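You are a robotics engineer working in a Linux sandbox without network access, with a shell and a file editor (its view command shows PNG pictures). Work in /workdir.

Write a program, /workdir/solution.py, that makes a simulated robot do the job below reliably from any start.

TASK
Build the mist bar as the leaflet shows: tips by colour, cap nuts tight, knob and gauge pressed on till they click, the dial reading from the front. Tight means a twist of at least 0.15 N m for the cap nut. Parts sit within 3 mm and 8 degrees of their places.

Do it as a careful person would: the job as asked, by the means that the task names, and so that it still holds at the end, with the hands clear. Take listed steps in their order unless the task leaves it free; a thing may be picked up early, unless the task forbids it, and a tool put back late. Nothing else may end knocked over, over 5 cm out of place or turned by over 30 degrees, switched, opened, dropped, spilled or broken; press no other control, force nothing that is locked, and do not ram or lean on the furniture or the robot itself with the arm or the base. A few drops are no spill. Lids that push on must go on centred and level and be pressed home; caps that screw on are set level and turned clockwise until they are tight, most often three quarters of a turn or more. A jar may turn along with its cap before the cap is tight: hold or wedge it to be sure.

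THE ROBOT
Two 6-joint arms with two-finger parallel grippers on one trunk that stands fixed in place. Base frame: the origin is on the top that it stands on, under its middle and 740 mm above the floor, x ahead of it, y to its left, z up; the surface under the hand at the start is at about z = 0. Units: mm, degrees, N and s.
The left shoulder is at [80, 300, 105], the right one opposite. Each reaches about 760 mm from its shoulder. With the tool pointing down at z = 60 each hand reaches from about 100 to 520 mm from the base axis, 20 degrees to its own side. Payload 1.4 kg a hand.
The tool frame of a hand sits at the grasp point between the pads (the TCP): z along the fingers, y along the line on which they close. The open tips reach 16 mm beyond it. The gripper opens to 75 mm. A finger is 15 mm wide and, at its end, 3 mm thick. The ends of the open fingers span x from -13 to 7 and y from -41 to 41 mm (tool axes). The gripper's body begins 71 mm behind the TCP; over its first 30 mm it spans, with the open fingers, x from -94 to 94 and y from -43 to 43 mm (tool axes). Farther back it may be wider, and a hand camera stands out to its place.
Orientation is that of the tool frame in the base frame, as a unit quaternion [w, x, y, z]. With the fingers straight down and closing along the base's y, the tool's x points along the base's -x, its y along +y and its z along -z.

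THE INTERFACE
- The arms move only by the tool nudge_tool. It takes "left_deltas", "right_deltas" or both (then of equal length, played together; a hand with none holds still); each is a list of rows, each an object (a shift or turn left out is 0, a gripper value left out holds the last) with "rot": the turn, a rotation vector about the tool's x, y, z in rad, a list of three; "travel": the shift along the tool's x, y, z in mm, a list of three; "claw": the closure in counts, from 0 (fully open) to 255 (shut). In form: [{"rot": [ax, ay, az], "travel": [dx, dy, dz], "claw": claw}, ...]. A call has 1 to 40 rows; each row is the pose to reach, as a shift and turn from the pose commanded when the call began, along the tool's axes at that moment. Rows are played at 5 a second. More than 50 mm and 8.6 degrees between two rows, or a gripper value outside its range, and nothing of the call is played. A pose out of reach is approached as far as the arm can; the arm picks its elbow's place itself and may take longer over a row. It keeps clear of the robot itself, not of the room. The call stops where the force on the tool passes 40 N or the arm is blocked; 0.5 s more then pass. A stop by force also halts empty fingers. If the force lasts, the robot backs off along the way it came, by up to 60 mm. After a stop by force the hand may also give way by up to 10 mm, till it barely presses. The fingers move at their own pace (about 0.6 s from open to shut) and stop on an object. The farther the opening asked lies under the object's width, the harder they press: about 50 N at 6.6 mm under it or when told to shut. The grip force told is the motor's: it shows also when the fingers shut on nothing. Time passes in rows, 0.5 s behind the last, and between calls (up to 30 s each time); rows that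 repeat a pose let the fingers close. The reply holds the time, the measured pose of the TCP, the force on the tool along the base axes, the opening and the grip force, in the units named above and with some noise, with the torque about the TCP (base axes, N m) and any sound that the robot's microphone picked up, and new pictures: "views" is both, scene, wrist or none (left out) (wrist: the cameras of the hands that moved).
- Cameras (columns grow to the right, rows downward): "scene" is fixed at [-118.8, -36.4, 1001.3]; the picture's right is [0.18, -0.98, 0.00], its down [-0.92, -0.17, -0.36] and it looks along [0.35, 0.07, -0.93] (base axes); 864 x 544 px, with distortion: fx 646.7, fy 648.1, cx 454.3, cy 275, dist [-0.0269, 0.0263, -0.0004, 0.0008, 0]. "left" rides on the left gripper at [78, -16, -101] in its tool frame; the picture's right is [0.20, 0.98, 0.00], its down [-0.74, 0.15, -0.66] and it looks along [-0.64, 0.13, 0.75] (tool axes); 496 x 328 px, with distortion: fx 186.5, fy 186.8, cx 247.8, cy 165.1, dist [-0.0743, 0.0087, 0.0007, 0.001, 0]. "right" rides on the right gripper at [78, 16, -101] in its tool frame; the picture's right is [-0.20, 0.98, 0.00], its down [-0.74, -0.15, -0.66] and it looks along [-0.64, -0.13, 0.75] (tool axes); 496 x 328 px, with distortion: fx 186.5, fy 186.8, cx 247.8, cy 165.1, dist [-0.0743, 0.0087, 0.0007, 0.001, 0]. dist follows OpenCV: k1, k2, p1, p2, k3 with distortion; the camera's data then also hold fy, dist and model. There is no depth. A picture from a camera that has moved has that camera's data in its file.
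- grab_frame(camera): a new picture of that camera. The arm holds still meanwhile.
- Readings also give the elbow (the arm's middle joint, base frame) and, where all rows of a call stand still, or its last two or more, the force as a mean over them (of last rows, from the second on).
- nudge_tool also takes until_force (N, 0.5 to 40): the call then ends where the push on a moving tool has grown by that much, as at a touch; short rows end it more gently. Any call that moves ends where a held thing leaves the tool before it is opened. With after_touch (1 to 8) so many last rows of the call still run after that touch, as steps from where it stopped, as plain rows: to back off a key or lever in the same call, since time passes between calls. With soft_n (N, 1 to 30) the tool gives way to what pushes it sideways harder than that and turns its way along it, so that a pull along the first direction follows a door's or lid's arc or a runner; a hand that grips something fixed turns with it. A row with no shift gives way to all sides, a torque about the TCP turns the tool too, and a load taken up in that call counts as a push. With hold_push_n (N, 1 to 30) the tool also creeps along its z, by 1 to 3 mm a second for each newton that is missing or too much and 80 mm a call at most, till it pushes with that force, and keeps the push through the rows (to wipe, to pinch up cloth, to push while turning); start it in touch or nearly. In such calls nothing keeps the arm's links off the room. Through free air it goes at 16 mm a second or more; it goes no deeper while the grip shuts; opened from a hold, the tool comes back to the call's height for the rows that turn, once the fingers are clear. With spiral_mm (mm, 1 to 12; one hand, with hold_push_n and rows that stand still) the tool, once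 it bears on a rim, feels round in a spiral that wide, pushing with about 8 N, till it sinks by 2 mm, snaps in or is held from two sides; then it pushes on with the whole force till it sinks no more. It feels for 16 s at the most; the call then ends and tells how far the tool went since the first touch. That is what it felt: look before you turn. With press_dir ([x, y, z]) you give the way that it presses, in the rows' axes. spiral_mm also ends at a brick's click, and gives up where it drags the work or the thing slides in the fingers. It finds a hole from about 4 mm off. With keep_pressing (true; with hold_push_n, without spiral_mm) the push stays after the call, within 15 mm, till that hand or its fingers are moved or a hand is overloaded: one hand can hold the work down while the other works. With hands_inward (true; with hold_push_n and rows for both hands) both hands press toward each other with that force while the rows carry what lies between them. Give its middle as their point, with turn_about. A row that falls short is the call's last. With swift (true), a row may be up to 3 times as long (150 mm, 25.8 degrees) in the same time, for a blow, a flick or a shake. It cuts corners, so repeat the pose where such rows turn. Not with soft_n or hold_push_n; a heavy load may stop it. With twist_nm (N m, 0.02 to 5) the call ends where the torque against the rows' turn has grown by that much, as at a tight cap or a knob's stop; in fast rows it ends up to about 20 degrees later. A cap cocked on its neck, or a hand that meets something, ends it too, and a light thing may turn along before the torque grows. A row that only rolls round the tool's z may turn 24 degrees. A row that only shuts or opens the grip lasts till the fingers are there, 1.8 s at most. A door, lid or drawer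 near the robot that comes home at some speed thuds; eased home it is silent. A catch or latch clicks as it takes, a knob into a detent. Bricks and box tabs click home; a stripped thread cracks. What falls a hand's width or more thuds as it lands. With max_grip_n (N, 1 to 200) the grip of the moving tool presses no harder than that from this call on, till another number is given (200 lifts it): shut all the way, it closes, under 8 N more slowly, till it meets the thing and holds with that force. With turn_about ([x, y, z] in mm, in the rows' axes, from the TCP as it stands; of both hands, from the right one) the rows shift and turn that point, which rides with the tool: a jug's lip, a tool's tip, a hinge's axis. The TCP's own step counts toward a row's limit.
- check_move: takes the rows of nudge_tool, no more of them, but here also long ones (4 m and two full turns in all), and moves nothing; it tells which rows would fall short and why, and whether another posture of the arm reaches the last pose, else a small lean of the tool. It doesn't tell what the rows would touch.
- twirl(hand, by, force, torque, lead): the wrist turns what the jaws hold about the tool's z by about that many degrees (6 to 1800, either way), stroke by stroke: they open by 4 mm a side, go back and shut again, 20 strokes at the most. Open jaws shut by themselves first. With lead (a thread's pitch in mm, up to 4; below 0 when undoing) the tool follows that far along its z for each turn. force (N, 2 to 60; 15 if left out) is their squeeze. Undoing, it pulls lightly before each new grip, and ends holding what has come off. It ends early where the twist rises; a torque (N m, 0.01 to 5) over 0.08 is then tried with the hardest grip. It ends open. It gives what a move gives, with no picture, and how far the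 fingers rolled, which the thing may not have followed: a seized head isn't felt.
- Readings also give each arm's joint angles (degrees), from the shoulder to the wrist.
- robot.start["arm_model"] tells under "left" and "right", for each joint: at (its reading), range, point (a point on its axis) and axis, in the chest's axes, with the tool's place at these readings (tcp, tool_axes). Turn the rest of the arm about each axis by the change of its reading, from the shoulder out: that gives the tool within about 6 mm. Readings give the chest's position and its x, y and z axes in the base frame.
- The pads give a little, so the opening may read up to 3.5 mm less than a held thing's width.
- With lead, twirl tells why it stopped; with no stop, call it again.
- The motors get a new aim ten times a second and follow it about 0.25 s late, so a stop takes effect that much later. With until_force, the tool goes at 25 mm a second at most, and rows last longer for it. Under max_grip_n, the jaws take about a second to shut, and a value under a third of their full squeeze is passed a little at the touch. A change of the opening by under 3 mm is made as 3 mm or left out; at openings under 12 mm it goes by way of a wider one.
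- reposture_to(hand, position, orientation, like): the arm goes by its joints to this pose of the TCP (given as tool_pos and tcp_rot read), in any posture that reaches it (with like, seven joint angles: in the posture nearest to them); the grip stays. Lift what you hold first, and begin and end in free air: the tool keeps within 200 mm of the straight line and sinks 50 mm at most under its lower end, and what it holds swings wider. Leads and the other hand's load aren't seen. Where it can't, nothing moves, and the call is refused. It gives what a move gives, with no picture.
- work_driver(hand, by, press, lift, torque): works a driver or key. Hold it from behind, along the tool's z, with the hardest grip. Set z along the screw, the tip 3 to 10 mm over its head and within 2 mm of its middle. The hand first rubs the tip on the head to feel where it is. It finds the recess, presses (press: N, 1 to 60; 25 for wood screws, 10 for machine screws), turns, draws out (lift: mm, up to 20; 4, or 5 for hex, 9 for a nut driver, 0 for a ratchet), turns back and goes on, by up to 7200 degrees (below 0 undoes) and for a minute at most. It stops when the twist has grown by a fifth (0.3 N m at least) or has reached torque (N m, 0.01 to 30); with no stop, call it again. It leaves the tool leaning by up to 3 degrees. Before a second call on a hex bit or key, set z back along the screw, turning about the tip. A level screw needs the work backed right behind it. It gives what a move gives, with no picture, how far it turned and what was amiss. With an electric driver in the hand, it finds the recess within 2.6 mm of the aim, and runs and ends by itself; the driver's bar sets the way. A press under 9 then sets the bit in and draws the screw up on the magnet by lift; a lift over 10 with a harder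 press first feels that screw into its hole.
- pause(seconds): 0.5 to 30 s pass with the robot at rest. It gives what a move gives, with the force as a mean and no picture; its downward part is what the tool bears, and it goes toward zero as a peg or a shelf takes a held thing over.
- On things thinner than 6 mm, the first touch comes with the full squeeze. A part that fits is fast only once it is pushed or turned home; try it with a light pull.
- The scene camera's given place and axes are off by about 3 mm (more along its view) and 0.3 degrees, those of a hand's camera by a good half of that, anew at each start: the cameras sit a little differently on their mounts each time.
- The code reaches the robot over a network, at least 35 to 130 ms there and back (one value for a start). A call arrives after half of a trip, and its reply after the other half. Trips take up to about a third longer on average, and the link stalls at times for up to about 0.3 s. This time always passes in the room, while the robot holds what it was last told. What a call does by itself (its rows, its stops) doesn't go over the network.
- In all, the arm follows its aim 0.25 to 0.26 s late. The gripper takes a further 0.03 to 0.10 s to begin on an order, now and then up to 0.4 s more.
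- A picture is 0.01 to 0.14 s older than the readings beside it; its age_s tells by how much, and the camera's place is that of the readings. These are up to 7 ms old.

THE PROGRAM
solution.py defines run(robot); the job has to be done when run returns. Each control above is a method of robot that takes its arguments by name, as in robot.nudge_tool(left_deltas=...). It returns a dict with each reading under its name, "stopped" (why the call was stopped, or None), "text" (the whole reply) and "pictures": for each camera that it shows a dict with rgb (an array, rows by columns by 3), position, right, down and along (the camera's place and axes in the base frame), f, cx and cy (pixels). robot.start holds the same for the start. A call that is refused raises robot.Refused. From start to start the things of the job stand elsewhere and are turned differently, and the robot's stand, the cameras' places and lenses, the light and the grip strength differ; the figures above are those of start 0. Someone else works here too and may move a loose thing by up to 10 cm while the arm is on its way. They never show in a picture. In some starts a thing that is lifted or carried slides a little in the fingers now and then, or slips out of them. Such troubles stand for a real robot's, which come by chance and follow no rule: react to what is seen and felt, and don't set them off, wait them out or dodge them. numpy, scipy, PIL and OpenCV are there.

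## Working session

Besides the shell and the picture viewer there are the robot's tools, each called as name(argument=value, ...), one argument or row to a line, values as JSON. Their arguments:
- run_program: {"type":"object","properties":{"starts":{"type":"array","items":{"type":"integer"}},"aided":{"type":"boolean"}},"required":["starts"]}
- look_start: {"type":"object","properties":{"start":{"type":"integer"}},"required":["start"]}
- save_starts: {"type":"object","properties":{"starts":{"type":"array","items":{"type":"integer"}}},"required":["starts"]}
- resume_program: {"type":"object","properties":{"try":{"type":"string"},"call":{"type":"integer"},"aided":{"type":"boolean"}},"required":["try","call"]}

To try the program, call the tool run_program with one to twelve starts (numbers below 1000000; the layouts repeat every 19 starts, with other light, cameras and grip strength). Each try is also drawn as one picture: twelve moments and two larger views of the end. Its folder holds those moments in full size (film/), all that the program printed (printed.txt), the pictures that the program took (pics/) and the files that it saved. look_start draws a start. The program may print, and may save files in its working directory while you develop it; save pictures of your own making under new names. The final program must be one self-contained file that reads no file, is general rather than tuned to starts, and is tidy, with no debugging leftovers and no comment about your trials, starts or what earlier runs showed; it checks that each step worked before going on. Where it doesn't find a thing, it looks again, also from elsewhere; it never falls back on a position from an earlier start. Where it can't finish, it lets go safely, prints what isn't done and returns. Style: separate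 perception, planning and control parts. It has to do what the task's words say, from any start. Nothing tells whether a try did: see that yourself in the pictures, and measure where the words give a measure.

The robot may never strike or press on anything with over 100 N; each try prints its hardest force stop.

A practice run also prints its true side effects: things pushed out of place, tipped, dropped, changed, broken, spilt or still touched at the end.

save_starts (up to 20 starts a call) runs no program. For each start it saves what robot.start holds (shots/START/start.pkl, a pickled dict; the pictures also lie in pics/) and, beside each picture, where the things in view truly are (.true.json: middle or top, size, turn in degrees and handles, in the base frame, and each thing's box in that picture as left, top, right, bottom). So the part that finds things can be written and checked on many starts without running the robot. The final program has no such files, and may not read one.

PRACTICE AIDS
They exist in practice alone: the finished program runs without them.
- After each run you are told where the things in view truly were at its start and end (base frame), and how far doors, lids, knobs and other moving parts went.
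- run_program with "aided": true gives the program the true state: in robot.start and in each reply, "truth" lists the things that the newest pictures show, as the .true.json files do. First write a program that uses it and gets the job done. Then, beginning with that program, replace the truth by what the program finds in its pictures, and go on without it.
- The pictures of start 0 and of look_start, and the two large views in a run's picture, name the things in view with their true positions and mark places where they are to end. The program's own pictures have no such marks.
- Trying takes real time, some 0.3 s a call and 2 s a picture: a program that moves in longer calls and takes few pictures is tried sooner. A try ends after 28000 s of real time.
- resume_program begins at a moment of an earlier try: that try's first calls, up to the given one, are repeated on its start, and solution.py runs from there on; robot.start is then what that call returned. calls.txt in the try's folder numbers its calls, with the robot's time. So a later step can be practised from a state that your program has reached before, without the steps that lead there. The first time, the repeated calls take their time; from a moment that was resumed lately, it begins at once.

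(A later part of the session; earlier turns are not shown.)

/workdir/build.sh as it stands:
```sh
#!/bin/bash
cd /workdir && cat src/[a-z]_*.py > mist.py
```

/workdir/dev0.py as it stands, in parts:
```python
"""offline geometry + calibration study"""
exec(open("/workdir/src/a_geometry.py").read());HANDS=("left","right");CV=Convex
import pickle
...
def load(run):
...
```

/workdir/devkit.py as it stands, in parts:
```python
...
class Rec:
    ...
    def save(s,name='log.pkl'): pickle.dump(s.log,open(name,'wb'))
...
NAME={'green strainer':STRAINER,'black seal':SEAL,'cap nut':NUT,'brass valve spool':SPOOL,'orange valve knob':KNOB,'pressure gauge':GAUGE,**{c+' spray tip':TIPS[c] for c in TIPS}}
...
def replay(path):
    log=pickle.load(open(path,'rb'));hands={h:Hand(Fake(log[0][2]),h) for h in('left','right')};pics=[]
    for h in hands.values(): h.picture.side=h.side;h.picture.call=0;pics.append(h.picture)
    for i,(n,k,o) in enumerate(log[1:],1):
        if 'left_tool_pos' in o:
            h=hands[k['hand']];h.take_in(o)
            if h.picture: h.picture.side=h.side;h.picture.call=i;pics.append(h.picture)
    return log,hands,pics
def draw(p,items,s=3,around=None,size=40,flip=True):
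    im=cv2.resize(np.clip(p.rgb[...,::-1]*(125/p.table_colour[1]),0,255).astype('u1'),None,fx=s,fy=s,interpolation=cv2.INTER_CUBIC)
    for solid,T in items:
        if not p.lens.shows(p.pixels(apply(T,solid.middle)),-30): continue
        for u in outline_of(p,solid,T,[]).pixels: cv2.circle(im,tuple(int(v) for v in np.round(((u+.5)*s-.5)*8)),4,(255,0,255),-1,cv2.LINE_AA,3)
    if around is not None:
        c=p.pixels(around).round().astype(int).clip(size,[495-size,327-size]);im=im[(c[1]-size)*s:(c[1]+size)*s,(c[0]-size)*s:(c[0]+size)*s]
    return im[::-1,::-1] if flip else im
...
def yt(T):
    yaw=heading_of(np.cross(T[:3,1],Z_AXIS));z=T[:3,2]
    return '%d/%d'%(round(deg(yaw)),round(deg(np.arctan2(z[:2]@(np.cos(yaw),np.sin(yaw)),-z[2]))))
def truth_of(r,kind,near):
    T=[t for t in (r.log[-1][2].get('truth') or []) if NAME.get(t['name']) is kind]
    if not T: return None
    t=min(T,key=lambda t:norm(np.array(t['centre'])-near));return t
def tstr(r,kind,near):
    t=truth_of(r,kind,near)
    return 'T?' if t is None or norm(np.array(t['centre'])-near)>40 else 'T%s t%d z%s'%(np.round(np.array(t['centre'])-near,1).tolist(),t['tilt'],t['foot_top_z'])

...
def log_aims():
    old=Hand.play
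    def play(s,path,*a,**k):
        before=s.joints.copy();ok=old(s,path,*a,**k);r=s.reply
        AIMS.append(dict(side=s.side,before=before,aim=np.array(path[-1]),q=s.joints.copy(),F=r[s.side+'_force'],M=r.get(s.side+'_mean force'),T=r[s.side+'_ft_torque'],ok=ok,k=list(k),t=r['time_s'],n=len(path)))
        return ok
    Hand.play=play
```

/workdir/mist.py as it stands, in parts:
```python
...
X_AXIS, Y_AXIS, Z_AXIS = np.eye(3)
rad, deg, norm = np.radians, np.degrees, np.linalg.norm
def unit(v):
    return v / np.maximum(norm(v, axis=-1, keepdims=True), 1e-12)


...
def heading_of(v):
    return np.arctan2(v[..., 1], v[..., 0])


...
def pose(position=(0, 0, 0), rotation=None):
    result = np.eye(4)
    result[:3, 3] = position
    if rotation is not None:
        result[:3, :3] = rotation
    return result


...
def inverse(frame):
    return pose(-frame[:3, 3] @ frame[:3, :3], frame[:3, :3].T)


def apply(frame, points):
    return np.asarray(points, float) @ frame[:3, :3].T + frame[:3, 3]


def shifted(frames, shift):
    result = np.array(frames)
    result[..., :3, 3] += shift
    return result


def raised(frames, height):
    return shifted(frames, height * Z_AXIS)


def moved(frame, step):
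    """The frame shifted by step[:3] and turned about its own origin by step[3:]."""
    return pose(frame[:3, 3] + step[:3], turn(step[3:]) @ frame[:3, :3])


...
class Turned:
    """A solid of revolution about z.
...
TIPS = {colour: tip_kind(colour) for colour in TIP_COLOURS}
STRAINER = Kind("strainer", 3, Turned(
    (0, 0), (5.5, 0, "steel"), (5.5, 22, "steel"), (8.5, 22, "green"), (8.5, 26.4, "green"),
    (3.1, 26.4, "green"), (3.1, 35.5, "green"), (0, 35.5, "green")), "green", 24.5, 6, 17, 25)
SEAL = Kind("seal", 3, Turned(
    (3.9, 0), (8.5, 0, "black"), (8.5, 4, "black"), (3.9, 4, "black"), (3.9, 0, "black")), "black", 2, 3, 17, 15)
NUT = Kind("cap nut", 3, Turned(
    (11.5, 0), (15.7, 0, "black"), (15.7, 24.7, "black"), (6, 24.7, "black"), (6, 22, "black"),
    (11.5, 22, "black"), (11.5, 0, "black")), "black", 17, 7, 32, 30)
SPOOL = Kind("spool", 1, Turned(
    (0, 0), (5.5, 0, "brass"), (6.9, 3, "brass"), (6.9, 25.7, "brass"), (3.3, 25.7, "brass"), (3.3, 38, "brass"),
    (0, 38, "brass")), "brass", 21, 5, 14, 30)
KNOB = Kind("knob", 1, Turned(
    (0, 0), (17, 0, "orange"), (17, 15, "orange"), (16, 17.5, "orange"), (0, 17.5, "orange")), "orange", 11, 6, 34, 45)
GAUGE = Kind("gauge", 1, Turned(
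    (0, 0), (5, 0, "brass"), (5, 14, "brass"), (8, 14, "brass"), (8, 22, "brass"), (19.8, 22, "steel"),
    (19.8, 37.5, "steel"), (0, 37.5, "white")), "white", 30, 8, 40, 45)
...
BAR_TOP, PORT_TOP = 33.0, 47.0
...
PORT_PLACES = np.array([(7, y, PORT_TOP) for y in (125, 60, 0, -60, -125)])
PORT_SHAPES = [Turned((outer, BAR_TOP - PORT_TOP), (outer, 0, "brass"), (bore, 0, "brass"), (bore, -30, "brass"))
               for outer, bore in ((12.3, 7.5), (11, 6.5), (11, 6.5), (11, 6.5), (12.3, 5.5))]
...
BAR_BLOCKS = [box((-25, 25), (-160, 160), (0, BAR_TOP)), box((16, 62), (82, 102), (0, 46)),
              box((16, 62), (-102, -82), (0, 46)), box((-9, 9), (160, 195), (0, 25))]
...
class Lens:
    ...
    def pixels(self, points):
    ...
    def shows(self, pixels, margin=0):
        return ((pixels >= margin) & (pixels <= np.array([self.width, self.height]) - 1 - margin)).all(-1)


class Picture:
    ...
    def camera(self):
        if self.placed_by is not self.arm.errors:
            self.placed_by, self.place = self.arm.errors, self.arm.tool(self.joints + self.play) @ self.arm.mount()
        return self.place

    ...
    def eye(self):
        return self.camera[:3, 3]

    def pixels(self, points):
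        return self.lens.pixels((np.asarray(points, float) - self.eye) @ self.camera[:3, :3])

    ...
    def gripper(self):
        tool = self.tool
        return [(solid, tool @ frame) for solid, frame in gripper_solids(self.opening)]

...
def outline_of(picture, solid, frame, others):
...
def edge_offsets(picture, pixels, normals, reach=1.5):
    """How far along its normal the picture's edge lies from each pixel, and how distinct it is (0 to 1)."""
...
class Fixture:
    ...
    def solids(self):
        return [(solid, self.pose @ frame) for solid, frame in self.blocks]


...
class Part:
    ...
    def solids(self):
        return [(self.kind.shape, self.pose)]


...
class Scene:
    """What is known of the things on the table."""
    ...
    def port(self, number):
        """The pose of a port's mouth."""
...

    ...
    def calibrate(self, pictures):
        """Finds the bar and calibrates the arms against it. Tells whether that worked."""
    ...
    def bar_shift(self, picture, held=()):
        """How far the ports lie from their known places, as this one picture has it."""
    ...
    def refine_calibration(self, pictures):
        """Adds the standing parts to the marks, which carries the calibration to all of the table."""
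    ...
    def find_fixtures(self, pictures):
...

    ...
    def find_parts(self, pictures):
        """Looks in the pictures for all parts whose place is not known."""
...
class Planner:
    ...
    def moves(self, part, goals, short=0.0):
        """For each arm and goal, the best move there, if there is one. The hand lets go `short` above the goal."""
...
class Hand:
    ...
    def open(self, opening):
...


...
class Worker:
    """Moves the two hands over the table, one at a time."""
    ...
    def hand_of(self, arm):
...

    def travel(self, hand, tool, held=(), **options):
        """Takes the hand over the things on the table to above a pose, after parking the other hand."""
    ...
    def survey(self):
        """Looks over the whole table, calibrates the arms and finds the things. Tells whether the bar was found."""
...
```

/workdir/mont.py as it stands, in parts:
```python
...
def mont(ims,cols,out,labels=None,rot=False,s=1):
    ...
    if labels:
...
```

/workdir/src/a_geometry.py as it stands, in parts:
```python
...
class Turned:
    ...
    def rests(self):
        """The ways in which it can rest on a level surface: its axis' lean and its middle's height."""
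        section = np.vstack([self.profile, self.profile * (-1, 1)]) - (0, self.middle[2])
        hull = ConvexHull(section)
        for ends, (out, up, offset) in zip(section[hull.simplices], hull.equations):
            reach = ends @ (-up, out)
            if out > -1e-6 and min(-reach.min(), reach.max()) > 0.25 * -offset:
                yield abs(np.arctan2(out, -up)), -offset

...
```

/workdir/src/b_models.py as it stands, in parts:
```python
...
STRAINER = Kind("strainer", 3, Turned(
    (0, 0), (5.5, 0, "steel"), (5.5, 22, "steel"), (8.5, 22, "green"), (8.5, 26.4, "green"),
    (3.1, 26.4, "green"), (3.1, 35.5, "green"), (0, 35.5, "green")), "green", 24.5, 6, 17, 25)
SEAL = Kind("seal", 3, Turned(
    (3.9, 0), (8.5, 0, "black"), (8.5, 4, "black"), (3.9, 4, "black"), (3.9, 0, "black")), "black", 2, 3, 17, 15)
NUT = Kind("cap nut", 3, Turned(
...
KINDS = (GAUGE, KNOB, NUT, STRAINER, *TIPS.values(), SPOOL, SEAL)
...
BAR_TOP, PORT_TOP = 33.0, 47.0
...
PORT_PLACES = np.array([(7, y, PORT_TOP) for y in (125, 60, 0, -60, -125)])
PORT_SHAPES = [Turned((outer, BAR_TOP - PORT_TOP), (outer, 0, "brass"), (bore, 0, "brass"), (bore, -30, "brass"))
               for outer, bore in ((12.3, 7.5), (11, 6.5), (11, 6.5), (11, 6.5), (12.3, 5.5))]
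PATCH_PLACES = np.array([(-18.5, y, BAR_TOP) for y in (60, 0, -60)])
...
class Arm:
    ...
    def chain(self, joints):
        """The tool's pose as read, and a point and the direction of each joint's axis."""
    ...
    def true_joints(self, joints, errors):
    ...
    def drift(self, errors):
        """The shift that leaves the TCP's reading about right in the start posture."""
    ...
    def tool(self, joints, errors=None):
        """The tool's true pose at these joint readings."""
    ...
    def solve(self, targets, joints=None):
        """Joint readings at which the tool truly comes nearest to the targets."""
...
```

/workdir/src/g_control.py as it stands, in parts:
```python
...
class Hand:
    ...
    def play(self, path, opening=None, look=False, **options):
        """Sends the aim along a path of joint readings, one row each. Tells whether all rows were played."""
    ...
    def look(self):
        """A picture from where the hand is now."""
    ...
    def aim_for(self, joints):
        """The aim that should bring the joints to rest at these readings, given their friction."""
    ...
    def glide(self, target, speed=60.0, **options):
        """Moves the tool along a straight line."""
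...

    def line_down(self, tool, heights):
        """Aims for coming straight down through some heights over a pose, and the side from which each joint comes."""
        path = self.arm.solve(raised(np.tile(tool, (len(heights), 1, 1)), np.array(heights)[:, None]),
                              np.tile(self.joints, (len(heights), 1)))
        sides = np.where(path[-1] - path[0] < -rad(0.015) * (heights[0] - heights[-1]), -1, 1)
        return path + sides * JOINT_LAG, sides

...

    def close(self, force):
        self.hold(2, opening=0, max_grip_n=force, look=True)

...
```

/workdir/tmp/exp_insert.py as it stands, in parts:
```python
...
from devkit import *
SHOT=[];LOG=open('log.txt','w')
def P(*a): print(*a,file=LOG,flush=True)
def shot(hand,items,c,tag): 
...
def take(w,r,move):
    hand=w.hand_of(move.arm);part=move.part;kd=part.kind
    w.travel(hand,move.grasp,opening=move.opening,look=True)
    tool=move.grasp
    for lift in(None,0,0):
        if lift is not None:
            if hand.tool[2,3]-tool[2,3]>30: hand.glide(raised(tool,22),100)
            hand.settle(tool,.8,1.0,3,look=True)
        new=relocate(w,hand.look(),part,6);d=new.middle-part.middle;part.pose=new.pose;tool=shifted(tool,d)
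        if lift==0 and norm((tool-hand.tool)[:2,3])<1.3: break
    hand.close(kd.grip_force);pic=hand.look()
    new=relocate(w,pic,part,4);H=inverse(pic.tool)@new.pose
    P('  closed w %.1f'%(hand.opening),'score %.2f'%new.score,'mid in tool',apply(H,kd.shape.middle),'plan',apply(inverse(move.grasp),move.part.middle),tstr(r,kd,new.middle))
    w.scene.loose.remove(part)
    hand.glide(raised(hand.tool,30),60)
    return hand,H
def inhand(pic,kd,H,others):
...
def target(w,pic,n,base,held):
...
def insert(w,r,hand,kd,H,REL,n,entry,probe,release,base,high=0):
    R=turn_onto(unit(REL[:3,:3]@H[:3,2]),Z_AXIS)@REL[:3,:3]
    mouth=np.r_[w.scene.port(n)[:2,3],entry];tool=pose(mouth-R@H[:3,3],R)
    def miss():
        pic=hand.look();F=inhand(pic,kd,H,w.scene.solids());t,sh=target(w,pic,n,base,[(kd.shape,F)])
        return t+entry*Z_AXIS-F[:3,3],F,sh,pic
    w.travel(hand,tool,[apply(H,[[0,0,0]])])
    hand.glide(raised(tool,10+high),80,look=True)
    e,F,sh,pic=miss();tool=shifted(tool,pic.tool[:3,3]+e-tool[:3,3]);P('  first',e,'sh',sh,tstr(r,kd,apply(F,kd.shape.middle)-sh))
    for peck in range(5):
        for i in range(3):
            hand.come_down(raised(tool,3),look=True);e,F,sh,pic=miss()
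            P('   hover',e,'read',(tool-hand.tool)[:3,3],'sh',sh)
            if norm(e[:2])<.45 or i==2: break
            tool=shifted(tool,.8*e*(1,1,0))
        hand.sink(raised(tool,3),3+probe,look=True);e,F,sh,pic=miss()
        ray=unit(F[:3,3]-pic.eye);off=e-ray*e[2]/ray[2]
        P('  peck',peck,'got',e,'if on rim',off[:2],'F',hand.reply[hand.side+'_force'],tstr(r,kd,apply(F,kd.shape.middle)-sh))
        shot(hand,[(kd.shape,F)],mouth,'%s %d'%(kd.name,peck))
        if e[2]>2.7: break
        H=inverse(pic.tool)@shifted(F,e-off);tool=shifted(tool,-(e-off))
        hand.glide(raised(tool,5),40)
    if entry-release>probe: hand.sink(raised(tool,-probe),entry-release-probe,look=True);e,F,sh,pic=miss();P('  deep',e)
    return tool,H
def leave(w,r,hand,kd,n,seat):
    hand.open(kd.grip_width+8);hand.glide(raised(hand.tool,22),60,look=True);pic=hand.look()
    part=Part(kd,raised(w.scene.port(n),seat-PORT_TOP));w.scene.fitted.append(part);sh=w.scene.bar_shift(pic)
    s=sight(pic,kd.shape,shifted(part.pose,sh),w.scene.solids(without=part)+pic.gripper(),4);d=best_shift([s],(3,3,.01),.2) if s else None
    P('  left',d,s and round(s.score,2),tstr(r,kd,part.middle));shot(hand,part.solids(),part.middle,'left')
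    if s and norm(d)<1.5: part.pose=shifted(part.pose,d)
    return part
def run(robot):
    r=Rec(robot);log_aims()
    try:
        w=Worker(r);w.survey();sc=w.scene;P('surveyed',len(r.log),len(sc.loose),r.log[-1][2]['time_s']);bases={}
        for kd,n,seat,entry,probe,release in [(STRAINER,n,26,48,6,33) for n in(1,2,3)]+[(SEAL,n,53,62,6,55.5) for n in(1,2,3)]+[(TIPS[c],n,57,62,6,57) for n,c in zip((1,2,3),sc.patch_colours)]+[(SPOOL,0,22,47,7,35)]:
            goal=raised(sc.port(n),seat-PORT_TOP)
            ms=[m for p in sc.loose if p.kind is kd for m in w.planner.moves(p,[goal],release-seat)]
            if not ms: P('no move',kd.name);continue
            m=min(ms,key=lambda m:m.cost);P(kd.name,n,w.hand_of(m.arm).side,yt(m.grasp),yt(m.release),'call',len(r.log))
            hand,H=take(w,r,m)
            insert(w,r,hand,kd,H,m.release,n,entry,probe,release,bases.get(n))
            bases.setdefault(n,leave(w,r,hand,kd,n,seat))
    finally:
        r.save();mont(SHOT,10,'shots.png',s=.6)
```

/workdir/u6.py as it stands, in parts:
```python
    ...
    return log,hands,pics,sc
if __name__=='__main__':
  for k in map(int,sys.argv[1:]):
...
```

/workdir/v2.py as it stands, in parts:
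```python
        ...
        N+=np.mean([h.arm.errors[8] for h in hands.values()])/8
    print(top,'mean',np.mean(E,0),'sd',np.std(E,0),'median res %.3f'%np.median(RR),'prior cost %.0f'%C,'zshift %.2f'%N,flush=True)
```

```bash
cd /workdir
cat >> devkit.py <<'E'

class Replay:
    Refused=RuntimeError
    def __init__(s,path): s.log=pickle.load(open(path,'rb'));s.start=s.log[0][2];s.i=0
    def __getattr__(s,name):
        def f(**k):
            s.i+=1;assert s.log[s.i][0]==name,(s.i,name,s.log[s.i][0]);return s.log[s.i][2]
        return f
def calibrated(path,n=27):
    log,hands,pics=replay(path);sv=[p for p in pics if p.call<n]
    sc=Scene([h.arm for h in hands.values()]);sc.calibrate(sv);sc.find_fixtures(sv);sc.find_parts(sv);sc.refine_calibration(sv)
    return log,hands,{p.call:p for p in pics},sc
E
cat > v4.py <<'E'
from devkit import *
log,hands,pics,sc=calibrated('runs/014_start2/log.pkl')
ims=[]
print([c for c in pics if 26<c<82])
for c,n,fit in((42,1,[1]),(60,2,[1,2]),(80,3,[1,2,3]),(42,2,[1]),(42,0,[1]),(60,3,[1,2])):
    p=pics[c];sc.fitted=[Part(STRAINER,raised(sc.port(k),26-PORT_TOP)) for k in fit];sh=sc.bar_shift(p)
    it=[(PORT_SHAPES[n],shifted(sc.port(n),sh))]+[(STRAINER.shape,shifted(f.pose,sh)) for f in sc.fitted]
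    m=sc.port(n)[:3,3]
    for items in([],it): ims.append(draw(p,items,7,m,22))
mont(ims[::2]+ims[1::2],6,'tmp/m.png',s=.8)
E
OMP_NUM_THREADS=1 python3 v4.py
```

```text
[27, 29, 30, 31, 35, 36, 37, 38, 39, 40, 42, 44, 46, 47, 48, 49, 50, 54, 55, 56, 57, 58, 60, 62, 64, 65, 66, 67, 68, 69, 73, 74, 75, 76, 77, 78, 80]
```

View /workdir/tmp/m.png

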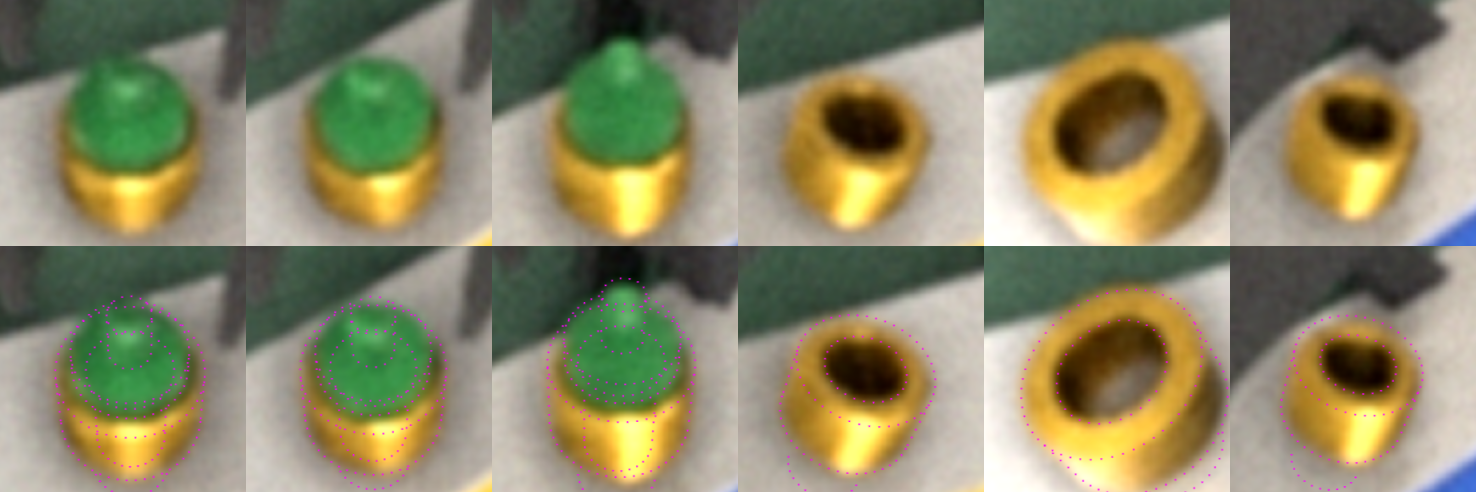

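```bash
cd /workdir; cat > v5.py <<'E'
from devkit import *
import sys
def weights(shape,pts):
    rz=np.c_[norm(pts[:,:2],axis=1),pts[:,2]];Wt=np.zeros((len(pts),len(shape.profile)));best=np.full(len(pts),9.)
    for i,(a,b) in enumerate(zip(shape.profile,shape.profile[1:])):
        t=((rz-a)@(b-a)/((b-a)@(b-a))).clip(0,1);d=norm(rz-a-t[:,None]*(b-a),axis=1);m=d<best-1e-6;best[m]=d[m];Wt[m]=0;Wt[m,i]=1-t[m];Wt[m,i+1]=t[m]
    if (shape.profile[0]==shape.profile[-1]).all(): Wt[:,0]+=Wt[:,-1];Wt[:,-1]=0
    return Wt
def reshape(sh,prof):
    if (sh.profile[0]==sh.profile[-1]).all(): prof[-1]=prof[0]
    sh.__init__(tuple(prof[0]),*[(*p,m) for p,m in zip(prof[1:],sh.materials)])
def fit(data,shapes,rounds=4,sd=1.0):
    """data: [picture, items[(shape,frame,free)]]"""
    P0={n:s.profile.copy() for n,s in shapes.items()};off={};N=0
    for n,s in shapes.items(): off[id(s)]=N;N+=2*len(s.profile)
    cams=[np.zeros(6) for _ in data];base=[p.camera.copy() for p,_ in data]
    for it in range(rounds):
        H=np.eye(N)/sd**2;g=-np.concatenate([(s.profile-P0[n]).ravel() for n,s in shapes.items()])/sd**2;back=[];res=[]
        for (p,items),c,b in zip(data,cams,base):
            p.place=moved(b,c);rows=[];ys=[];ws=[]
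            for sh,F,use in items:
                if not use: continue
                if not p.lens.shows(p.pixels(apply(F,sh.middle)),6) or norm(apply(F,sh.middle)-p.eye)>230: continue
                o=outline_of(p,sh,F,[(s,f) for s,f,_ in items if f is not F]+p.gripper())
                if len(o.pixels)<8: continue
                e,w=edge_offsets(p,o.pixels,o.normals,2.5 if it==0 else 1.5);X=apply(F,o.points)
                J=np.stack([((p.pixels(X+.01*a)-o.pixels)*o.normals).sum(1)/.01 for a in np.eye(3)],1)
                R=np.zeros((len(e),6+N));R[:,:3]=-J;R[:,3:6]=-np.cross(X-p.eye,J)
                if id(sh) in off:
                    W=weights(sh,o.points);jr=(J*(np.c_[unit(o.points[:,:2]),0*e]@F[:3,:3].T)).sum(1);jz=J@F[:3,2]
                    R[:,6+off[id(sh)]:6+off[id(sh)]+2*len(sh.profile)]=np.stack([W*jr[:,None],W*jz[:,None]],-1).reshape(len(e),-1)
                rows.append(R);ys.append(e);ws.append(w/(1+(e/(1.5 if it==0 else .7))**2))
            if not rows: back.append(None);continue
            R,y,w=np.vstack(rows),np.concatenate(ys),np.concatenate(ws);res+=list(np.abs(y));A=R.T@(w[:,None]*R);a=R.T@(w*y)
            pr=np.r_[[2.]*3,[rad(.3)]*3]**-2;A[:6,:6]+=np.diag(pr);a[:6]-=pr*c;Ai=np.linalg.inv(A[:6,:6])
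            H+=(A[6:,6:]-A[6:,:6]@Ai@A[:6,6:])/10;g+=(a[6:]-A[6:,:6]@Ai@a[:6])/10;back.append((Ai,A[:6,6:],a[:6]))
        x=np.linalg.solve(H,g)
        for c,b in zip(cams,back):
            if b: c+=b[0]@(b[2]-b[1]@x)
        for n,s in shapes.items(): reshape(s,s.profile+x[off[id(s)]:off[id(s)]+2*len(s.profile)].reshape(-1,2))
        print('round',it,'median res %.3f'%np.median(res),'cam',np.mean(cams,0)[:3],np.std(cams,0)[:3],flush=True)
    S=np.sqrt(np.diag(np.linalg.inv(H)))
    for n,s in shapes.items(): print(n,' '.join('(%.1f%s,%.1f%s)'%(r,'?'*int(a>.5),z,'?'*int(b>.5)) for (r,z),(a,b) in zip(s.profile,S[off[id(s)]:].reshape(-1,2))))
def gather(path,first=27,step=1):
    log,hands,pics,sc=calibrated(path);data=[]
    bx=round((sc.bar.pose[0,3]+1.3)/10)*10;by=round(sc.bar.pose[1,3]/10)*10;print('bar',sc.bar.pose[:2,3],deg(heading_of(sc.bar.pose[:3,0])))
    d=np.r_[bx-sc.bar.pose[0,3],by-sc.bar.pose[1,3],0]
    for c,p in pics.items():
        if c<first or c%step or abs(p.tool[0,3]-bx-7)>25 or p.tool[2,3]>125 or abs(p.tool[1,3]-by)>140: continue
        items=[(PORT_SHAPES[1] if n in(1,2,3) else PORT_SHAPES[n],pose(PORT_PLACES[n]+(bx,by,0)),True) for n in range(5)]+[(b,pose((bx,by,0)),False) for b in BAR_BLOCKS]
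        for t in log[c][2]['truth']:
            kd=NAME.get(t['name'])
            if kd and t['centre'][2]>30 and abs(t['centre'][0]-bx-7)<20:
                kd=TIPS['red'] if kd in TIPS.values() else kd
                z=(t['centre'][2]+np.mean(t['foot_top_z']))/2-LEN[kd]/2
                items.append((kd.shape,pose((*t['centre'][:2],z)),t['tilt']<=1))
        p.camera;p.place=shifted(p.place,d);data.append((p,items))
    return data
LEN={STRAINER:36,SEAL:4,TIPS['red']:18,SPOOL:38,NUT:25,KNOB:18,GAUGE:38}
if __name__=='__main__':
    data=[d for a in sys.argv[1:] for d in gather(a+'/log.pkl')];print(len(data))
    fit(data,dict(valve=PORT_SHAPES[0],nozzle=PORT_SHAPES[1],gauge=PORT_SHAPES[4],**{k.name:k.shape for k in LEN}))
E
OMP_NUM_THREADS=1 python3 v5.py runs/014_start2
```

```text
bar [318.56  39.57] 0.12800261697125961
91Traceback (most recent call last):
  File "/workdir/v5.py", line 62, in <module>
    fit(data,dict(valve=PORT_SHAPES[0],nozzle=PORT_SHAPES[1],gauge=PORT_SHAPES[4],**{k.name:k.shape for k in LEN}))
             ~~~~^^^^^^^^^^^^^^^^^^^^^^^^^^^^^^^^^^^^^^^^^^^^^^^^^^^^^^^^^^^^^^^^^^^^^^^^^^^^^^^^^^^^^^^^^^^^^^^^^
TypeError: dict() got multiple values for keyword argument 'gauge'
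```

```bash
cd /workdir; sed -i 's/gauge=PORT_SHAPES\[4\]/gport=PORT_SHAPES[4]/' v5.py; OMP_NUM_THREADS=1 python3 v5.py runs/014_start2
```

```text
bar [318.56  39.57] 0.12800261697125961
91
round 0 median res 0.899 cam [-0.55  0.01 -0.02] [0.46 0.39 0.63]
round 1 median res 0.571 cam [-0.44  0.22  0.03] [0.5  0.45 0.66]
round 2 median res 0.481 cam [-0.37  0.39 -0.03] [0.51 0.6  0.74]
round 3 median res 0.430 cam [-0.32  0.49 -0.05] [0.54 0.71 0.82]
valve (12.3,-13.9) (12.4,-0.3) (7.7,0.0) (7.5?,-30.0?)
nozzle (10.9,-12.3) (10.5,1.7) (6.3,0.5) (6.5?,-30.0?)
gport (12.1,-13.8?) (12.4,0.2) (5.6,0.4) (5.5?,-30.0?)
strainer (-0.0?,0.0?) (5.3,0.6?) (5.7?,22.0?) (8.2,20.8) (8.4,26.8) (3.4,27.0) (3.1,35.3) (0.0?,35.5?)
seal (4.0?,0.1?) (8.3,-0.3) (8.6,3.4) (3.1,3.1?) (4.0?,0.1?)
red tip (0.0?,12.0?) (3.6?,12.0?) (3.6?,-0.0?) (8.0,-0.7) (8.3,2.8) (5.5,0.4) (5.7,14.5) (3.4,17.7) (0.0?,18.0?)
spool (0.0?,0.0?) (5.6?,-0.1?) (7.0,2.8?) (7.3,25.8?) (3.0,25.8?) (2.5,37.8?) (0.0?,38.0?)
cap nut (11.5?,0.0?) (15.7?,0.0?) (15.7?,24.7?) (6.0?,24.7?) (6.0?,22.0?) (11.5?,22.0?) (11.5?,0.0?)
knob (0.0?,0.0?) (17.0?,0.0?) (17.0?,15.0?) (16.0?,17.5?) (0.0?,17.5?)
gauge (0.0?,0.0?) (5.0?,0.0?) (5.0?,14.0?) (8.0?,14.0?) (8.0?,22.0?) (19.8?,22.0?) (19.8?,37.5?) (0.0?,37.5?)
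```

```bash
cd /workdir; sed -i 's/def fit(data,shapes,rounds=4/def fit(data,shapes,rounds=9/; s/print(.round.,it/it in(0,rounds-1) and print("round",it/' v5.py; OMP_NUM_THREADS=1 python3 v5.py runs/014_start2 runs/011_start2 | head -12
```

```text
bar [318.56  39.57] 0.12800261697125961
bar [318.49  39.65] 0.15192169493068755
248
round 0 median res 0.887 cam [-0.31  0.02  0.02] [0.47 0.35 0.51]
round 8 median res 0.348 cam [-0.3   0.59  0.07] [0.66 0.82 0.73]
valve (12.3,-13.9) (12.3,-0.3) (7.7,-0.0) (7.5?,-30.0?)
nozzle (11.1,-12.2) (10.1,1.6) (6.5,0.1) (6.5?,-30.0?)
gport (12.3,-13.7) (12.3,0.1) (5.8,0.3) (5.5?,-30.0?)
strainer (0.0?,0.0?) (5.9,1.7) (5.9,22.0?) (8.1,20.6) (8.3,26.6) (3.6,26.9) (3.5,34.0) (0.0?,35.5?)
seal (4.0,-0.0?) (8.3,-0.3) (8.6,3.0) (3.4,3.2) (4.0?,-0.0?)
red tip (0.0?,12.0?) (3.6?,12.0?) (3.6?,-0.0?) (8.0,-1.0) (8.4,2.5) (5.5,2.8) (5.7,13.7) (3.8,17.6) (0.0?,18.0?)
spool (0.0?,0.0?) (5.5?,0.0?) (6.9,2.7?) (7.5,26.3) (2.6,25.1?) (2.2,37.9) (0.0?,38.0?)
```

```bash
cd /workdir; python3 - <<'E'
def sub(f,a,b,c=1):
    s=open(f).read();assert a in s,(f,a);open(f,'w').write(s.replace(a,b,c))
f='src/b_models.py'
sub(f,'''PORT_SHAPES = [Turned((outer, BAR_TOP - PORT_TOP), (outer, 0, "brass"), (bore, 0, "brass"), (bore, -30, "brass"))
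               for outer, bore in ((12.3, 7.5), (11, 6.5), (11, 6.5), (11, 6.5), (12.3, 5.5))]''',
'''PORT_SHAPES = [Turned(foot, (*shoulder, "brass"), (bore, 0, "brass"), (bore, -30, "brass")) for foot, shoulder, bore in (
    ((12.3, -14), (12.3, -0.2), 7.7), *[((11, -12.3), (10.2, 1.5), 6.5)] * 3, ((12.3, -14), (12.3, 0), 5.8))]''')
sub(f,'''    (0, 0), (5.5, 0, "steel"), (5.5, 22, "steel"), (8.5, 22, "green"), (8.5, 26.4, "green"),
    (3.1, 26.4, "green"), (3.1, 35.5, "green"), (0, 35.5, "green"))''','''    (0, 0), (4.3, 0, "steel"), (5.8, 1.6, "steel"), (5.8, 21.2, "steel"), (8.3, 21.2, "green"), (8.3, 26.6, "green"),
    (3.4, 26.6, "green"), (3.3, 34.8, "green"), (0, 34.8, "green"))''')
sub(f,'(3.9, 0), (8.5, 0, "black"), (8.5, 4, "black"), (3.9, 4, "black"), (3.9, 0, "black")), "black", 2, 3, 17, 15)','(3.7, 0), (8.5, 0, "black"), (8.5, 3.3, "black"), (3.7, 3.3, "black"), (3.7, 0, "black")), "black", 1.7, 3, 17, 15)')
s=open('src/g_control.py').read()
i=s.index('    def line_down(self');j=s.index('    def close(self')
s=s[:i]+'''    def inch(self, point, shift, moving, rows=1, **options):
        """Shifts a point that rides with the tool by turning only some joints. The others stay stuck and so stay put."""
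        _, points, axes = self.arm.chain(self.arm.true_joints(self.joints, self.arm.errors))
        slopes = np.cross(axes, point + self.arm.drift(self.arm.errors) * -1 - points)[moving].T
        way = np.zeros(6)
        way[moving] = np.linalg.lstsq(slopes, shift, rcond=None)[0]
        aim = np.where(np.abs(way) > rad(0.06), self.aim_for(self.joints + way), self.joints)
        return self.play([aim - way * (1 - row / rows) for row in range(1, rows + 1)], **options)

'''+s[j:]
open('src/g_control.py','w').write(s)
s=open('tmp/exp_insert.py').read()
i=s.index("    for peck in range(5):");j=s.index("def leave(")
s=s[:i]+'''    hand.glide(raised(tool,3),40,look=True)
    for peck in range(4):
        tr=[]
        for i in range(7):
            e,F,sh,pic=miss();tr.append('(%.1f %.1f %.1f)'%tuple(e))
            _,pts,ax=hand.arm.chain(hand.joints);way=np.cross(ax[1],F[:3,3]-pts[1]);way/=-way[2]
            side=(e+way*e[2])*(1,1,0)
            if -4<e[2]<-1.3 and norm(side)<.45 or i==6: break
            if -3.7<e[2]<-1.6 and norm(side)<2.5: 
                hand.inch(F[:3,3],side,[3,4],look=True)
            else: hand.inch(F[:3,3],side+(e[2]+2.5)*Z_AXIS,[1,3,4],look=True)
        P('   hover',*tr,tstr(r,kd,apply(F,kd.shape.middle)-sh));t=truth_of(r,kd,F[:3,3])
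        if t: ERR.append((kd.name,(np.array(t['centre'])-apply(F,kd.shape.middle)+sh),e,np.array(t['centre'])-np.r_[PORTS[n],0],pic.tool))
        hand.inch(F[:3,3],(e[2]-probe)*Z_AXIS,[1],3,look=True);e,F,sh,pic=miss()
        ray=unit(F[:3,3]-pic.eye);off=e-ray*e[2]/ray[2]
        P('  peck',peck,'got',e,'if on rim',off[:2],'F',hand.reply[hand.side+'_force'],tstr(r,kd,apply(F,kd.shape.middle)-sh))
        shot(hand,[(kd.shape,F)],mouth,'%s %d'%(kd.name,peck))
        if e[2]>2.7: break
        H=inverse(pic.tool)@shifted(F,e-off)
        hand.inch(F[:3,3],3*Z_AXIS,[1],look=True)
    if entry-release-e[2]>1: hand.glide(raised(hand.tool,-(entry-release-e[2])),15,look=True);e,F,sh,pic=miss();P('  deep',e)
    return tool,H
ERR=[];PORTS=[]
'''+s[j:]
s=s.replace("    hand.close(kd.grip_force);pic=hand.look()","    z0=hand.tool[2,3];hand.close(FORCE.pop(0) if kd is SEAL else kd.grip_force);pic=hand.look()").replace("'score %.2f'%new.score,'mid","'dz %.1f'%(hand.tool[2,3]-z0),'score %.2f'%new.score,'mid").replace("SHOT=[];","FORCE=[30,50,15];SHOT=[];")
s=s.replace("bases={}","bases={};PORTS[:]=PORT_PLACES[:,:2]+(round((sc.bar.pose[0,3]+1.3)/10)*10,round(sc.bar.pose[1,3]/10)*10)").replace("r.save();","r.save();pickle.dump(ERR,open('err.pkl','wb'));").replace(",62,6,",",62,5,")
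s=s.replace("P('  first',e,'sh',sh,tstr(r,kd,apply(F,kd.shape.middle)-sh))","P('  first',e,'sh',sh,'inhand',(inverse(pic.tool)@F-H)[:3,3])")
open('solution.py','w').write(s)
E
./build.sh
```

```text
(no output)
```

run_program(
  starts=[2],
  aided=true,
)

```text
start 2: the program ran to its end; ended at 298 s after 157 calls; force stops 0; side effects: none; picture: runs/016_start2/film.png
truly, at the start (base frame, mm): green strainer middle [224.0, 445.0, 18.0], turned 172.0 degrees; black seal middle [171.0, 293.0, 14.0], turned -86.0 degrees; red spray tip middle [201.0, -269.0, 13.0], turned -65.0 degrees; green strainer middle [281.0, 72.0, 18.0], turned 92.0 degrees; black seal middle [175.0, 238.0, 14.0], turned -86.0 degrees; green strainer middle [399.0, 184.0, 18.0], turned -116.0 degrees; black seal middle [179.0, 183.0, 14.0], turned -86.0 degrees; brass valve spool middle [262.0, 33.0, 19.0], turned -176.0 degrees; cap nut middle [222.0, 103.0, 13.0], turned 81.0 degrees; cap nut middle [193.0, 44.0, 13.0], turned -98.0 degrees; cap nut middle [183.0, -43.0, 13.0], turned -111.0 degrees; orange valve knob middle [402.0, 328.0, 9.0], turned 136.0 degrees; pressure gauge middle [249.0, -231.0, 23.0], turned -65.0 degrees; leaflet middle [511.0, -76.0, 133.0], turned -99.0 degrees; tip board middle [207.0, -206.0, 7.0], turned -65.0 degrees; strainer board middle [201.0, 240.0, 9.0], turned -86.0 degrees
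truly, at the end (base frame, mm): green strainer middle [224.0, 445.0, 18.0], turned 172.0 degrees; black seal middle [324.0, -21.0, 50.0], turned -90.0 degrees; red spray tip middle [323.0, 99.0, 61.0], turned 57.0 degrees; green strainer middle [281.0, 72.0, 18.0], turned 92.0 degrees; black seal middle [323.0, 43.0, 50.0], turned -146.0 degrees; yellow spray tip middle [323.0, 39.0, 61.0], turned -127.0 degrees; green strainer middle [399.0, 184.0, 18.0], turned -116.0 degrees; black seal middle [324.0, 99.0, 50.0], turned -96.0 degrees; blue spray tip middle [323.0, -20.0, 61.0], turned 173.0 degrees; brass valve spool middle [327.0, 165.0, 41.0], turned -133.0 degrees; cap nut middle [222.0, 103.0, 13.0], turned 81.0 degrees; cap nut middle [193.0, 44.0, 13.0], turned -98.0 degrees; cap nut middle [183.0, -43.0, 13.0], turned -111.0 degrees; orange valve knob middle [402.0, 328.0, 9.0], turned 136.0 degrees; pressure gauge middle [249.0, -231.0, 23.0], turned -65.0 degrees; strainer board middle [201.0, 240.0, 9.0], turned -86.0 degrees
```

```bash
cd /workdir; sed -e 's/  */ /g' -e 's/mid in tool//' runs/016_start2/log.txt
```

```text
surveyed 27 13 76.3
no move strainer
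no move strainer
no move strainer
seal 1 left -15/0 -30/0 call 27
 closed w 15.0 dz 0.1 score 1.59  [ 0.73 1.05 12.94] plan [-0.98 -0.07 12.05] T[-0.1, -0.1, 2.3] t4 z[13.0, 18.0]
 first [ -0.48 0.89 -10.3 ] sh [ 0.43 -0.03 0.04] inhand [-0.28 -0.37 -0.02]
 hover (-0.5 0.8 -4.7) (-0.4 0.7 -2.1) (-0.1 -0.4 -2.0) (0.0 0.3 -2.3) T[-0.4, 0.6, 4.1] t3 z[67.0, 72.0]
 peck 0 got [0.01 0.15 4.87] if on rim [ 3.07 -0.78] F [3.0, -2.3, 1.8] T[-0.4, 0.5, 4.2] t4 z[60.0, 65.0]
 deep [0.14 0.25 5.17]
 left [-5.19 -0.27 -0. ] 1.48 T[-1.4, -0.7, -4.6] t0 z[48.0, 52.0]
seal 2 left 15/0 -45/0 call 46
 closed w 15.4 dz -0.0 score 1.55  [-0.81 1.19 12.08] plan [-0.77 -0.06 12.05] T[0.8, -0.1, 1.3] t1 z[13.0, 17.0]
 first [-1.03 -0.62 -8.29] sh [-0.81 -1.15 -0.22] inhand [-0.19 -0.35 -0.01]
 hover (0.7 -0.1 -3.4) (-1.1 1.8 -3.1) (-0.6 0.3 -2.8) T[-0.1, 0.6, 3.5] t1 z[67.0, 72.0]
 peck 0 got [ 0.31 -0.74 6.26] if on rim [ 3.89 -2.99] F [-1.5, 1.2, -0.2] T[-0.3, 0.6, 2.6] t2 z[58.0, 63.0]
 left [-3.45 1.44 -0. ] 1.06 T[-2.6, 3.3, -4.6] t0 z[48.0, 52.0]
seal 3 left 45/-10 45/-10 call 64
 closed w 16.1 dz 0.1 score 1.54  [ 1.19 0.72 12.89] plan [-0.53 0.17 12.76] T[2.7, 0.1, 0.3] t0 z[12.0, 16.0]
 first [-1.32 -1.32 -8.46] sh [-1.6 -2.2 0.36] inhand [ 0.05 -0.41 0.12]
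 hover (0.3 0.3 -2.5) (-1.2 0.4 -2.3) (-0.8 0.3 -3.2) (0.2 0.7 -4.2) (-0.2 0.4 -3.8) T[1.0, -0.2, 2.6] t1 z[68.0, 72.0]
 peck 0 got [ 1.09 -0.84 4.99] if on rim [2.12 1.32] F [-3.1, 2.4, -0.5] T[0.3, -0.5, 2.3] t2 z[59.0, 64.0]
 deep [ 1.37 -0.77 5.06]
 left [-3.49 -2.38 -0. ] 1.57 T[-1.8, -0.7, -4.6] t0 z[48.0, 52.0]
red tip 1 right -60/20 60/20 call 84
 closed w 9.9 dz 0.0 score 1.32  [ 0.42 -0.07 14.98] plan [ 0.51 0.7 14.89] T[-0.0, -0.2, -0.0] t0 z[4.0, 22.0]
 first [-3.65 -0.08 -7.19] sh [-1.13 0.49 -0.01] inhand [-0. -0.1 -0.06]
 hover (0.2 1.3 0.6) (-1.1 -2.6 -4.9) (0.4 -0.6 -3.9) (-0.8 -0.3 -3.8) (-0.9 -0.5 -3.7) (-0.7 0.1 -4.2) (0.3 -1.3 -4.4) T[0.4, 0.2, 0.6] t1 z[67.0, 85.0]
 peck 0 got [1.39 0. 3.89] if on rim [4.23 3.67] F [-0.4, -1.0, 0.7] T[0.6, 0.7, 0.9] t2 z[58.0, 77.0]
 deep [3.3 0.94 5.57]
 left [-4.79 -2.8 -0. ] 0.96 T[-2.4, -0.7, -5.0] t0 z[52.0, 70.0]
yellow tip 2 right 105/10 45/10 call 105
 closed w 10.1 dz -0.7 score 1.19  [-0.44 -0.5 13.23] plan [-0.68 -0.82 14.05] T[-0.3, -1.1, 1.0] t1 z[4.0, 23.0]
 first [-3.83 1.2 -7.97] sh [ 0.52 -0.05 0.08] inhand [-0.02 0.06 -0.01]
 hover (-2.0 1.1 -2.3) (-0.2 0.3 -3.5) (-1.5 -1.4 -4.8) (0.6 -1.1 -3.5) (-0.0 -0.4 -2.8) T[-0.4, -0.1, 1.2] t1 z[66.0, 85.0]
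 peck 0 got [2.85 0.32 3.87] if on rim [5.55 2.26] F [0.9, 0.5, 0.6] T[0.0, -0.6, 1.9] t1 z[60.0, 78.0]
 deep [3.31 0.61 6.05]
 left [-3.74 -1.05 -0. ] 0.84 T[-2.6, -0.7, -5.0] t0 z[52.0, 70.0]
blue tip 3 right 105/0 -15/0 call 122
 closed w 10.1 dz 1.0 score 1.45  [ 0.04 -0.14 13.28] plan [ 0.06 -0.87 13. ] T[0.1, 0.0, 0.0] t2 z[4.0, 23.0]
 first [-3.19 1.02 -9.14] sh [0.7 0.59 0.12] inhand [-0.26 0.02 -0.11]
 hover (-1.1 3.8 -1.6) (0.2 -1.7 -2.0) (0.5 -0.8 -1.5) (-0.9 -0.0 -2.3) (-0.2 -0.2 -3.4) T[0.3, 0.5, 1.6] t2 z[67.0, 85.0]
 peck 0 got [3.36 0.58 4.49] if on rim [ 5.81 -0.76] F [-2.2, -1.5, -0.9] T[0.3, 0.8, 1.5] t0 z[59.0, 77.0]
 left [-5.36 0.81 -0. ] 1.16 T[-2.8, 0.3, -5.0] t0 z[52.0, 70.0]
spool 0 left -75/0 -30/0 call 141
 closed w 12.9 dz -0.5 score 1.07  [ 0.22 0.09 11.66] plan [-0.53 0.93 12. ] T[1.4, -0.0, -0.0] t0 z[0.0, 38.0]
 first [ -0.18 -0.26 -11.35] sh [ 0.62 0.18 -0.73] inhand [ 0.14 -0.22 0.3 ]
 hover (-0.3 -0.2 -3.6) (-0.9 0.5 -2.9) (-0.3 0.2 -2.3) T[1.4, 0.6, 0.7] t1 z[50.0, 89.0]
 peck 0 got [0.08 0.35 6.27] if on rim [ 3.58 -0.83] F [1.2, -0.7, 2.0] T[1.6, 0.8, 1.3] t1 z[42.0, 80.0]
 deep [-0.27 0.17 12.51]
 left [ 0.36 1.67 -0. ] 1.24 T[1.8, 0.3, 0.0] t0 z[22.0, 60.0]
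```

```bash
cd /workdir; python3 - <<'E'
def sub(f,a,b,c=1):
    s=open(f).read();assert a in s,(f,a);open(f,'w').write(s.replace(a,b,c))
sub('src/a_geometry.py','> 0.25 * -offset','> 0.22 * -offset')
sub('src/b_models.py','(3.7, 0), (8.5, 0, "black"), (8.5, 3.3, "black"), (3.7, 3.3, "black"), (3.7, 0, "black")), "black", 1.7, 3, 17, 15)','(3.7, 0), (8.5, 0, "black"), (8.5, 3.7, "black"), (3.7, 3.7, "black"), (3.7, 0, "black")), "black", 2, 3, 17, 15)')
E
./build.sh; python3 -c "
from devkit import *
for k in KINDS: print(k.name,[(round(deg(a)),round(h,1)) for a,h in k.shape.rests()])"
cp solution.py tmp/exp_insert.py; python3 - <<'E'
s=open('/workdir/tmp/exp_insert.py').read()
s=s[:s.index('def run(robot)')]+'''
def run(robot):
    r=Rec(robot);log_aims()
    try:
        w=Worker(r);w.survey();sc=w.scene;P('surveyed',len(r.log),len(sc.loose));bases={};PORTS[:]=PORT_PLACES[:,:2]+(round((sc.bar.pose[0,3]+1.3)/10)*10,round(sc.bar.pose[1,3]/10)*10)
        FORCE[:]=[15,40]
        for n,(kd,seat,entry,probe,release) in itertools.product((1,2),[(STRAINER,26,48,6,33),(SEAL,53,62,5,55.5)]):
            goal=raised(sc.port(n),seat-PORT_TOP)
            m=min([m for p in sc.loose if p.kind is kd for m in w.planner.moves(p,[goal],release-seat)],key=lambda m:m.cost);P(kd.name,n,w.hand_of(m.arm).side,yt(m.grasp),yt(m.release),'call',len(r.log))
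            hand,H=take(w,r,m)
            if kd is STRAINER:
                insert(w,r,hand,kd,H,m.release,n,entry,probe,release,None);bases[n]=leave(w,r,hand,kd,n,seat);continue
            R=m.release[:3,:3];mouth=np.r_[sc.port(n)[:2,3],entry];tool=pose(mouth-R@H[:3,3],R);X,Y=-R[:3,0],R[:3,1]
            w.travel(hand,tool);hand.glide(raised(tool,6),80,look=True)
            def miss():
                pic=hand.look();F=inhand(pic,kd,H,sc.solids());t,sh=target(w,pic,n,bases[n],[(kd.shape,F)])
                return t+entry*Z_AXIS-F[:3,3],F,sh,pic
            def tt():
                t=truth_of(r,SEAL,mouth);u=truth_of(r,STRAINER,mouth);d=np.array(t['centre'])-np.r_[PORTS[n],0]
                return '[%.1f %.1f z%s t%d%s]'%(d@X,d@Y,t['foot_top_z'],t['tilt'],' ST%d'%u['tilt'] if u and u['tilt'] else '')
            e,F,sh,pic=miss();dz=truth_of(r,SEAL,mouth)['centre'][2]-2-(F[2,3]-sh[2]);ray=unit(F[:3,3]-pic.eye);H=inverse(pic.tool)@shifted(F,ray*dz/ray[2]);P('dz',dz,tt())
            for dx,dy in((0,0),(0,1.2),(0,-2),(0,3.5),(1,0),(-1,0),(2,0),(-2,0),(3,0),(-3,0)):
                for i in range(6):
                    e,F,sh,pic=miss();side=(e+dx*X+dy*Y)*(1,1,0)
                    if -4<e[2]<-1.3 and norm(side)<.5 or i==5: break
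                    hand.inch(F[:3,3],side,[3,4],look=True) if -3.7<e[2]<-1.6 and norm(side)<2.5 else hand.inch(F[:3,3],side+(e[2]+2.5)*Z_AXIS,[1,3,4],look=True)
                out=['hover %.1f %.1f'%(-e@X,-e@Y),tt()]
                hand.inch(F[:3,3],(e[2]-5)*Z_AXIS,[1],3,look=True);e,F,sh,pic=miss();out+=['down %.1f %.1f %.1f'%(-e@X,-e@Y,-e[2]),tt()];shot(hand,[],mouth,'%g %g'%(dx,dy))
                if e[2]<3.5:
                    base=hand.aim.copy()
                    for amp in(1.2,2):
                        hand.play([base+rad(amp)*np.array([0,0,0,np.cos(a),np.sin(a),0]) for a in np.arange(0,4*np.pi,np.pi/3)]+[base],look=True);e,F,sh,pic=miss();out+=['wig %.1f'%-e[2],tt()]
                        if e[2]>3.5: break
                    shot(hand,[],mouth,'wig')
                P(dx,dy,*out)
                hand.glide(raised(hand.tool,e[2]+4),30,look=True)
                if truth_of(r,SEAL,mouth)['tilt']>12:
                    P('  tilted',tt());flat=shifted(tool,sc.bar.pose[:3,:3]@(0,-30,0));hand.glide(raised(flat,5),60);hand.glide(raised(flat,-35),30,look=True);P('  flat',tt());hand.glide(raised(flat,5),60);hand.glide(raised(tool,5),60,look=True);P('  back',tt())
            leave(w,r,hand,kd,n,seat)
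    finally:
        r.save();mont(SHOT,10,'shots.png',s=.5)
'''
open('/workdir/solution.py','w').write(s)
E
```

```text
gauge [(56, np.float64(14.6)), (0, np.float64(18.8)), (180, np.float64(18.8))]
knob [(0, np.float64(8.8)), (180, np.float64(8.8)), (90, np.float64(17.0))]
cap nut [(0, np.float64(12.4)), (90, np.float64(15.7)), (180, np.float64(12.4))]
strainer [(83, np.float64(7.8)), (0, np.float64(17.4))]
red tip [(0, np.float64(9.0)), (180, np.float64(9.0)), (103, np.float64(6.7))]
yellow tip [(0, np.float64(9.0)), (180, np.float64(9.0)), (103, np.float64(6.7))]
blue tip [(0, np.float64(9.0)), (180, np.float64(9.0)), (103, np.float64(6.7))]
spool [(90, np.float64(6.9)), (0, np.float64(19.0))]
seal [(0, np.float64(1.8)), (180, np.float64(1.8))]
```

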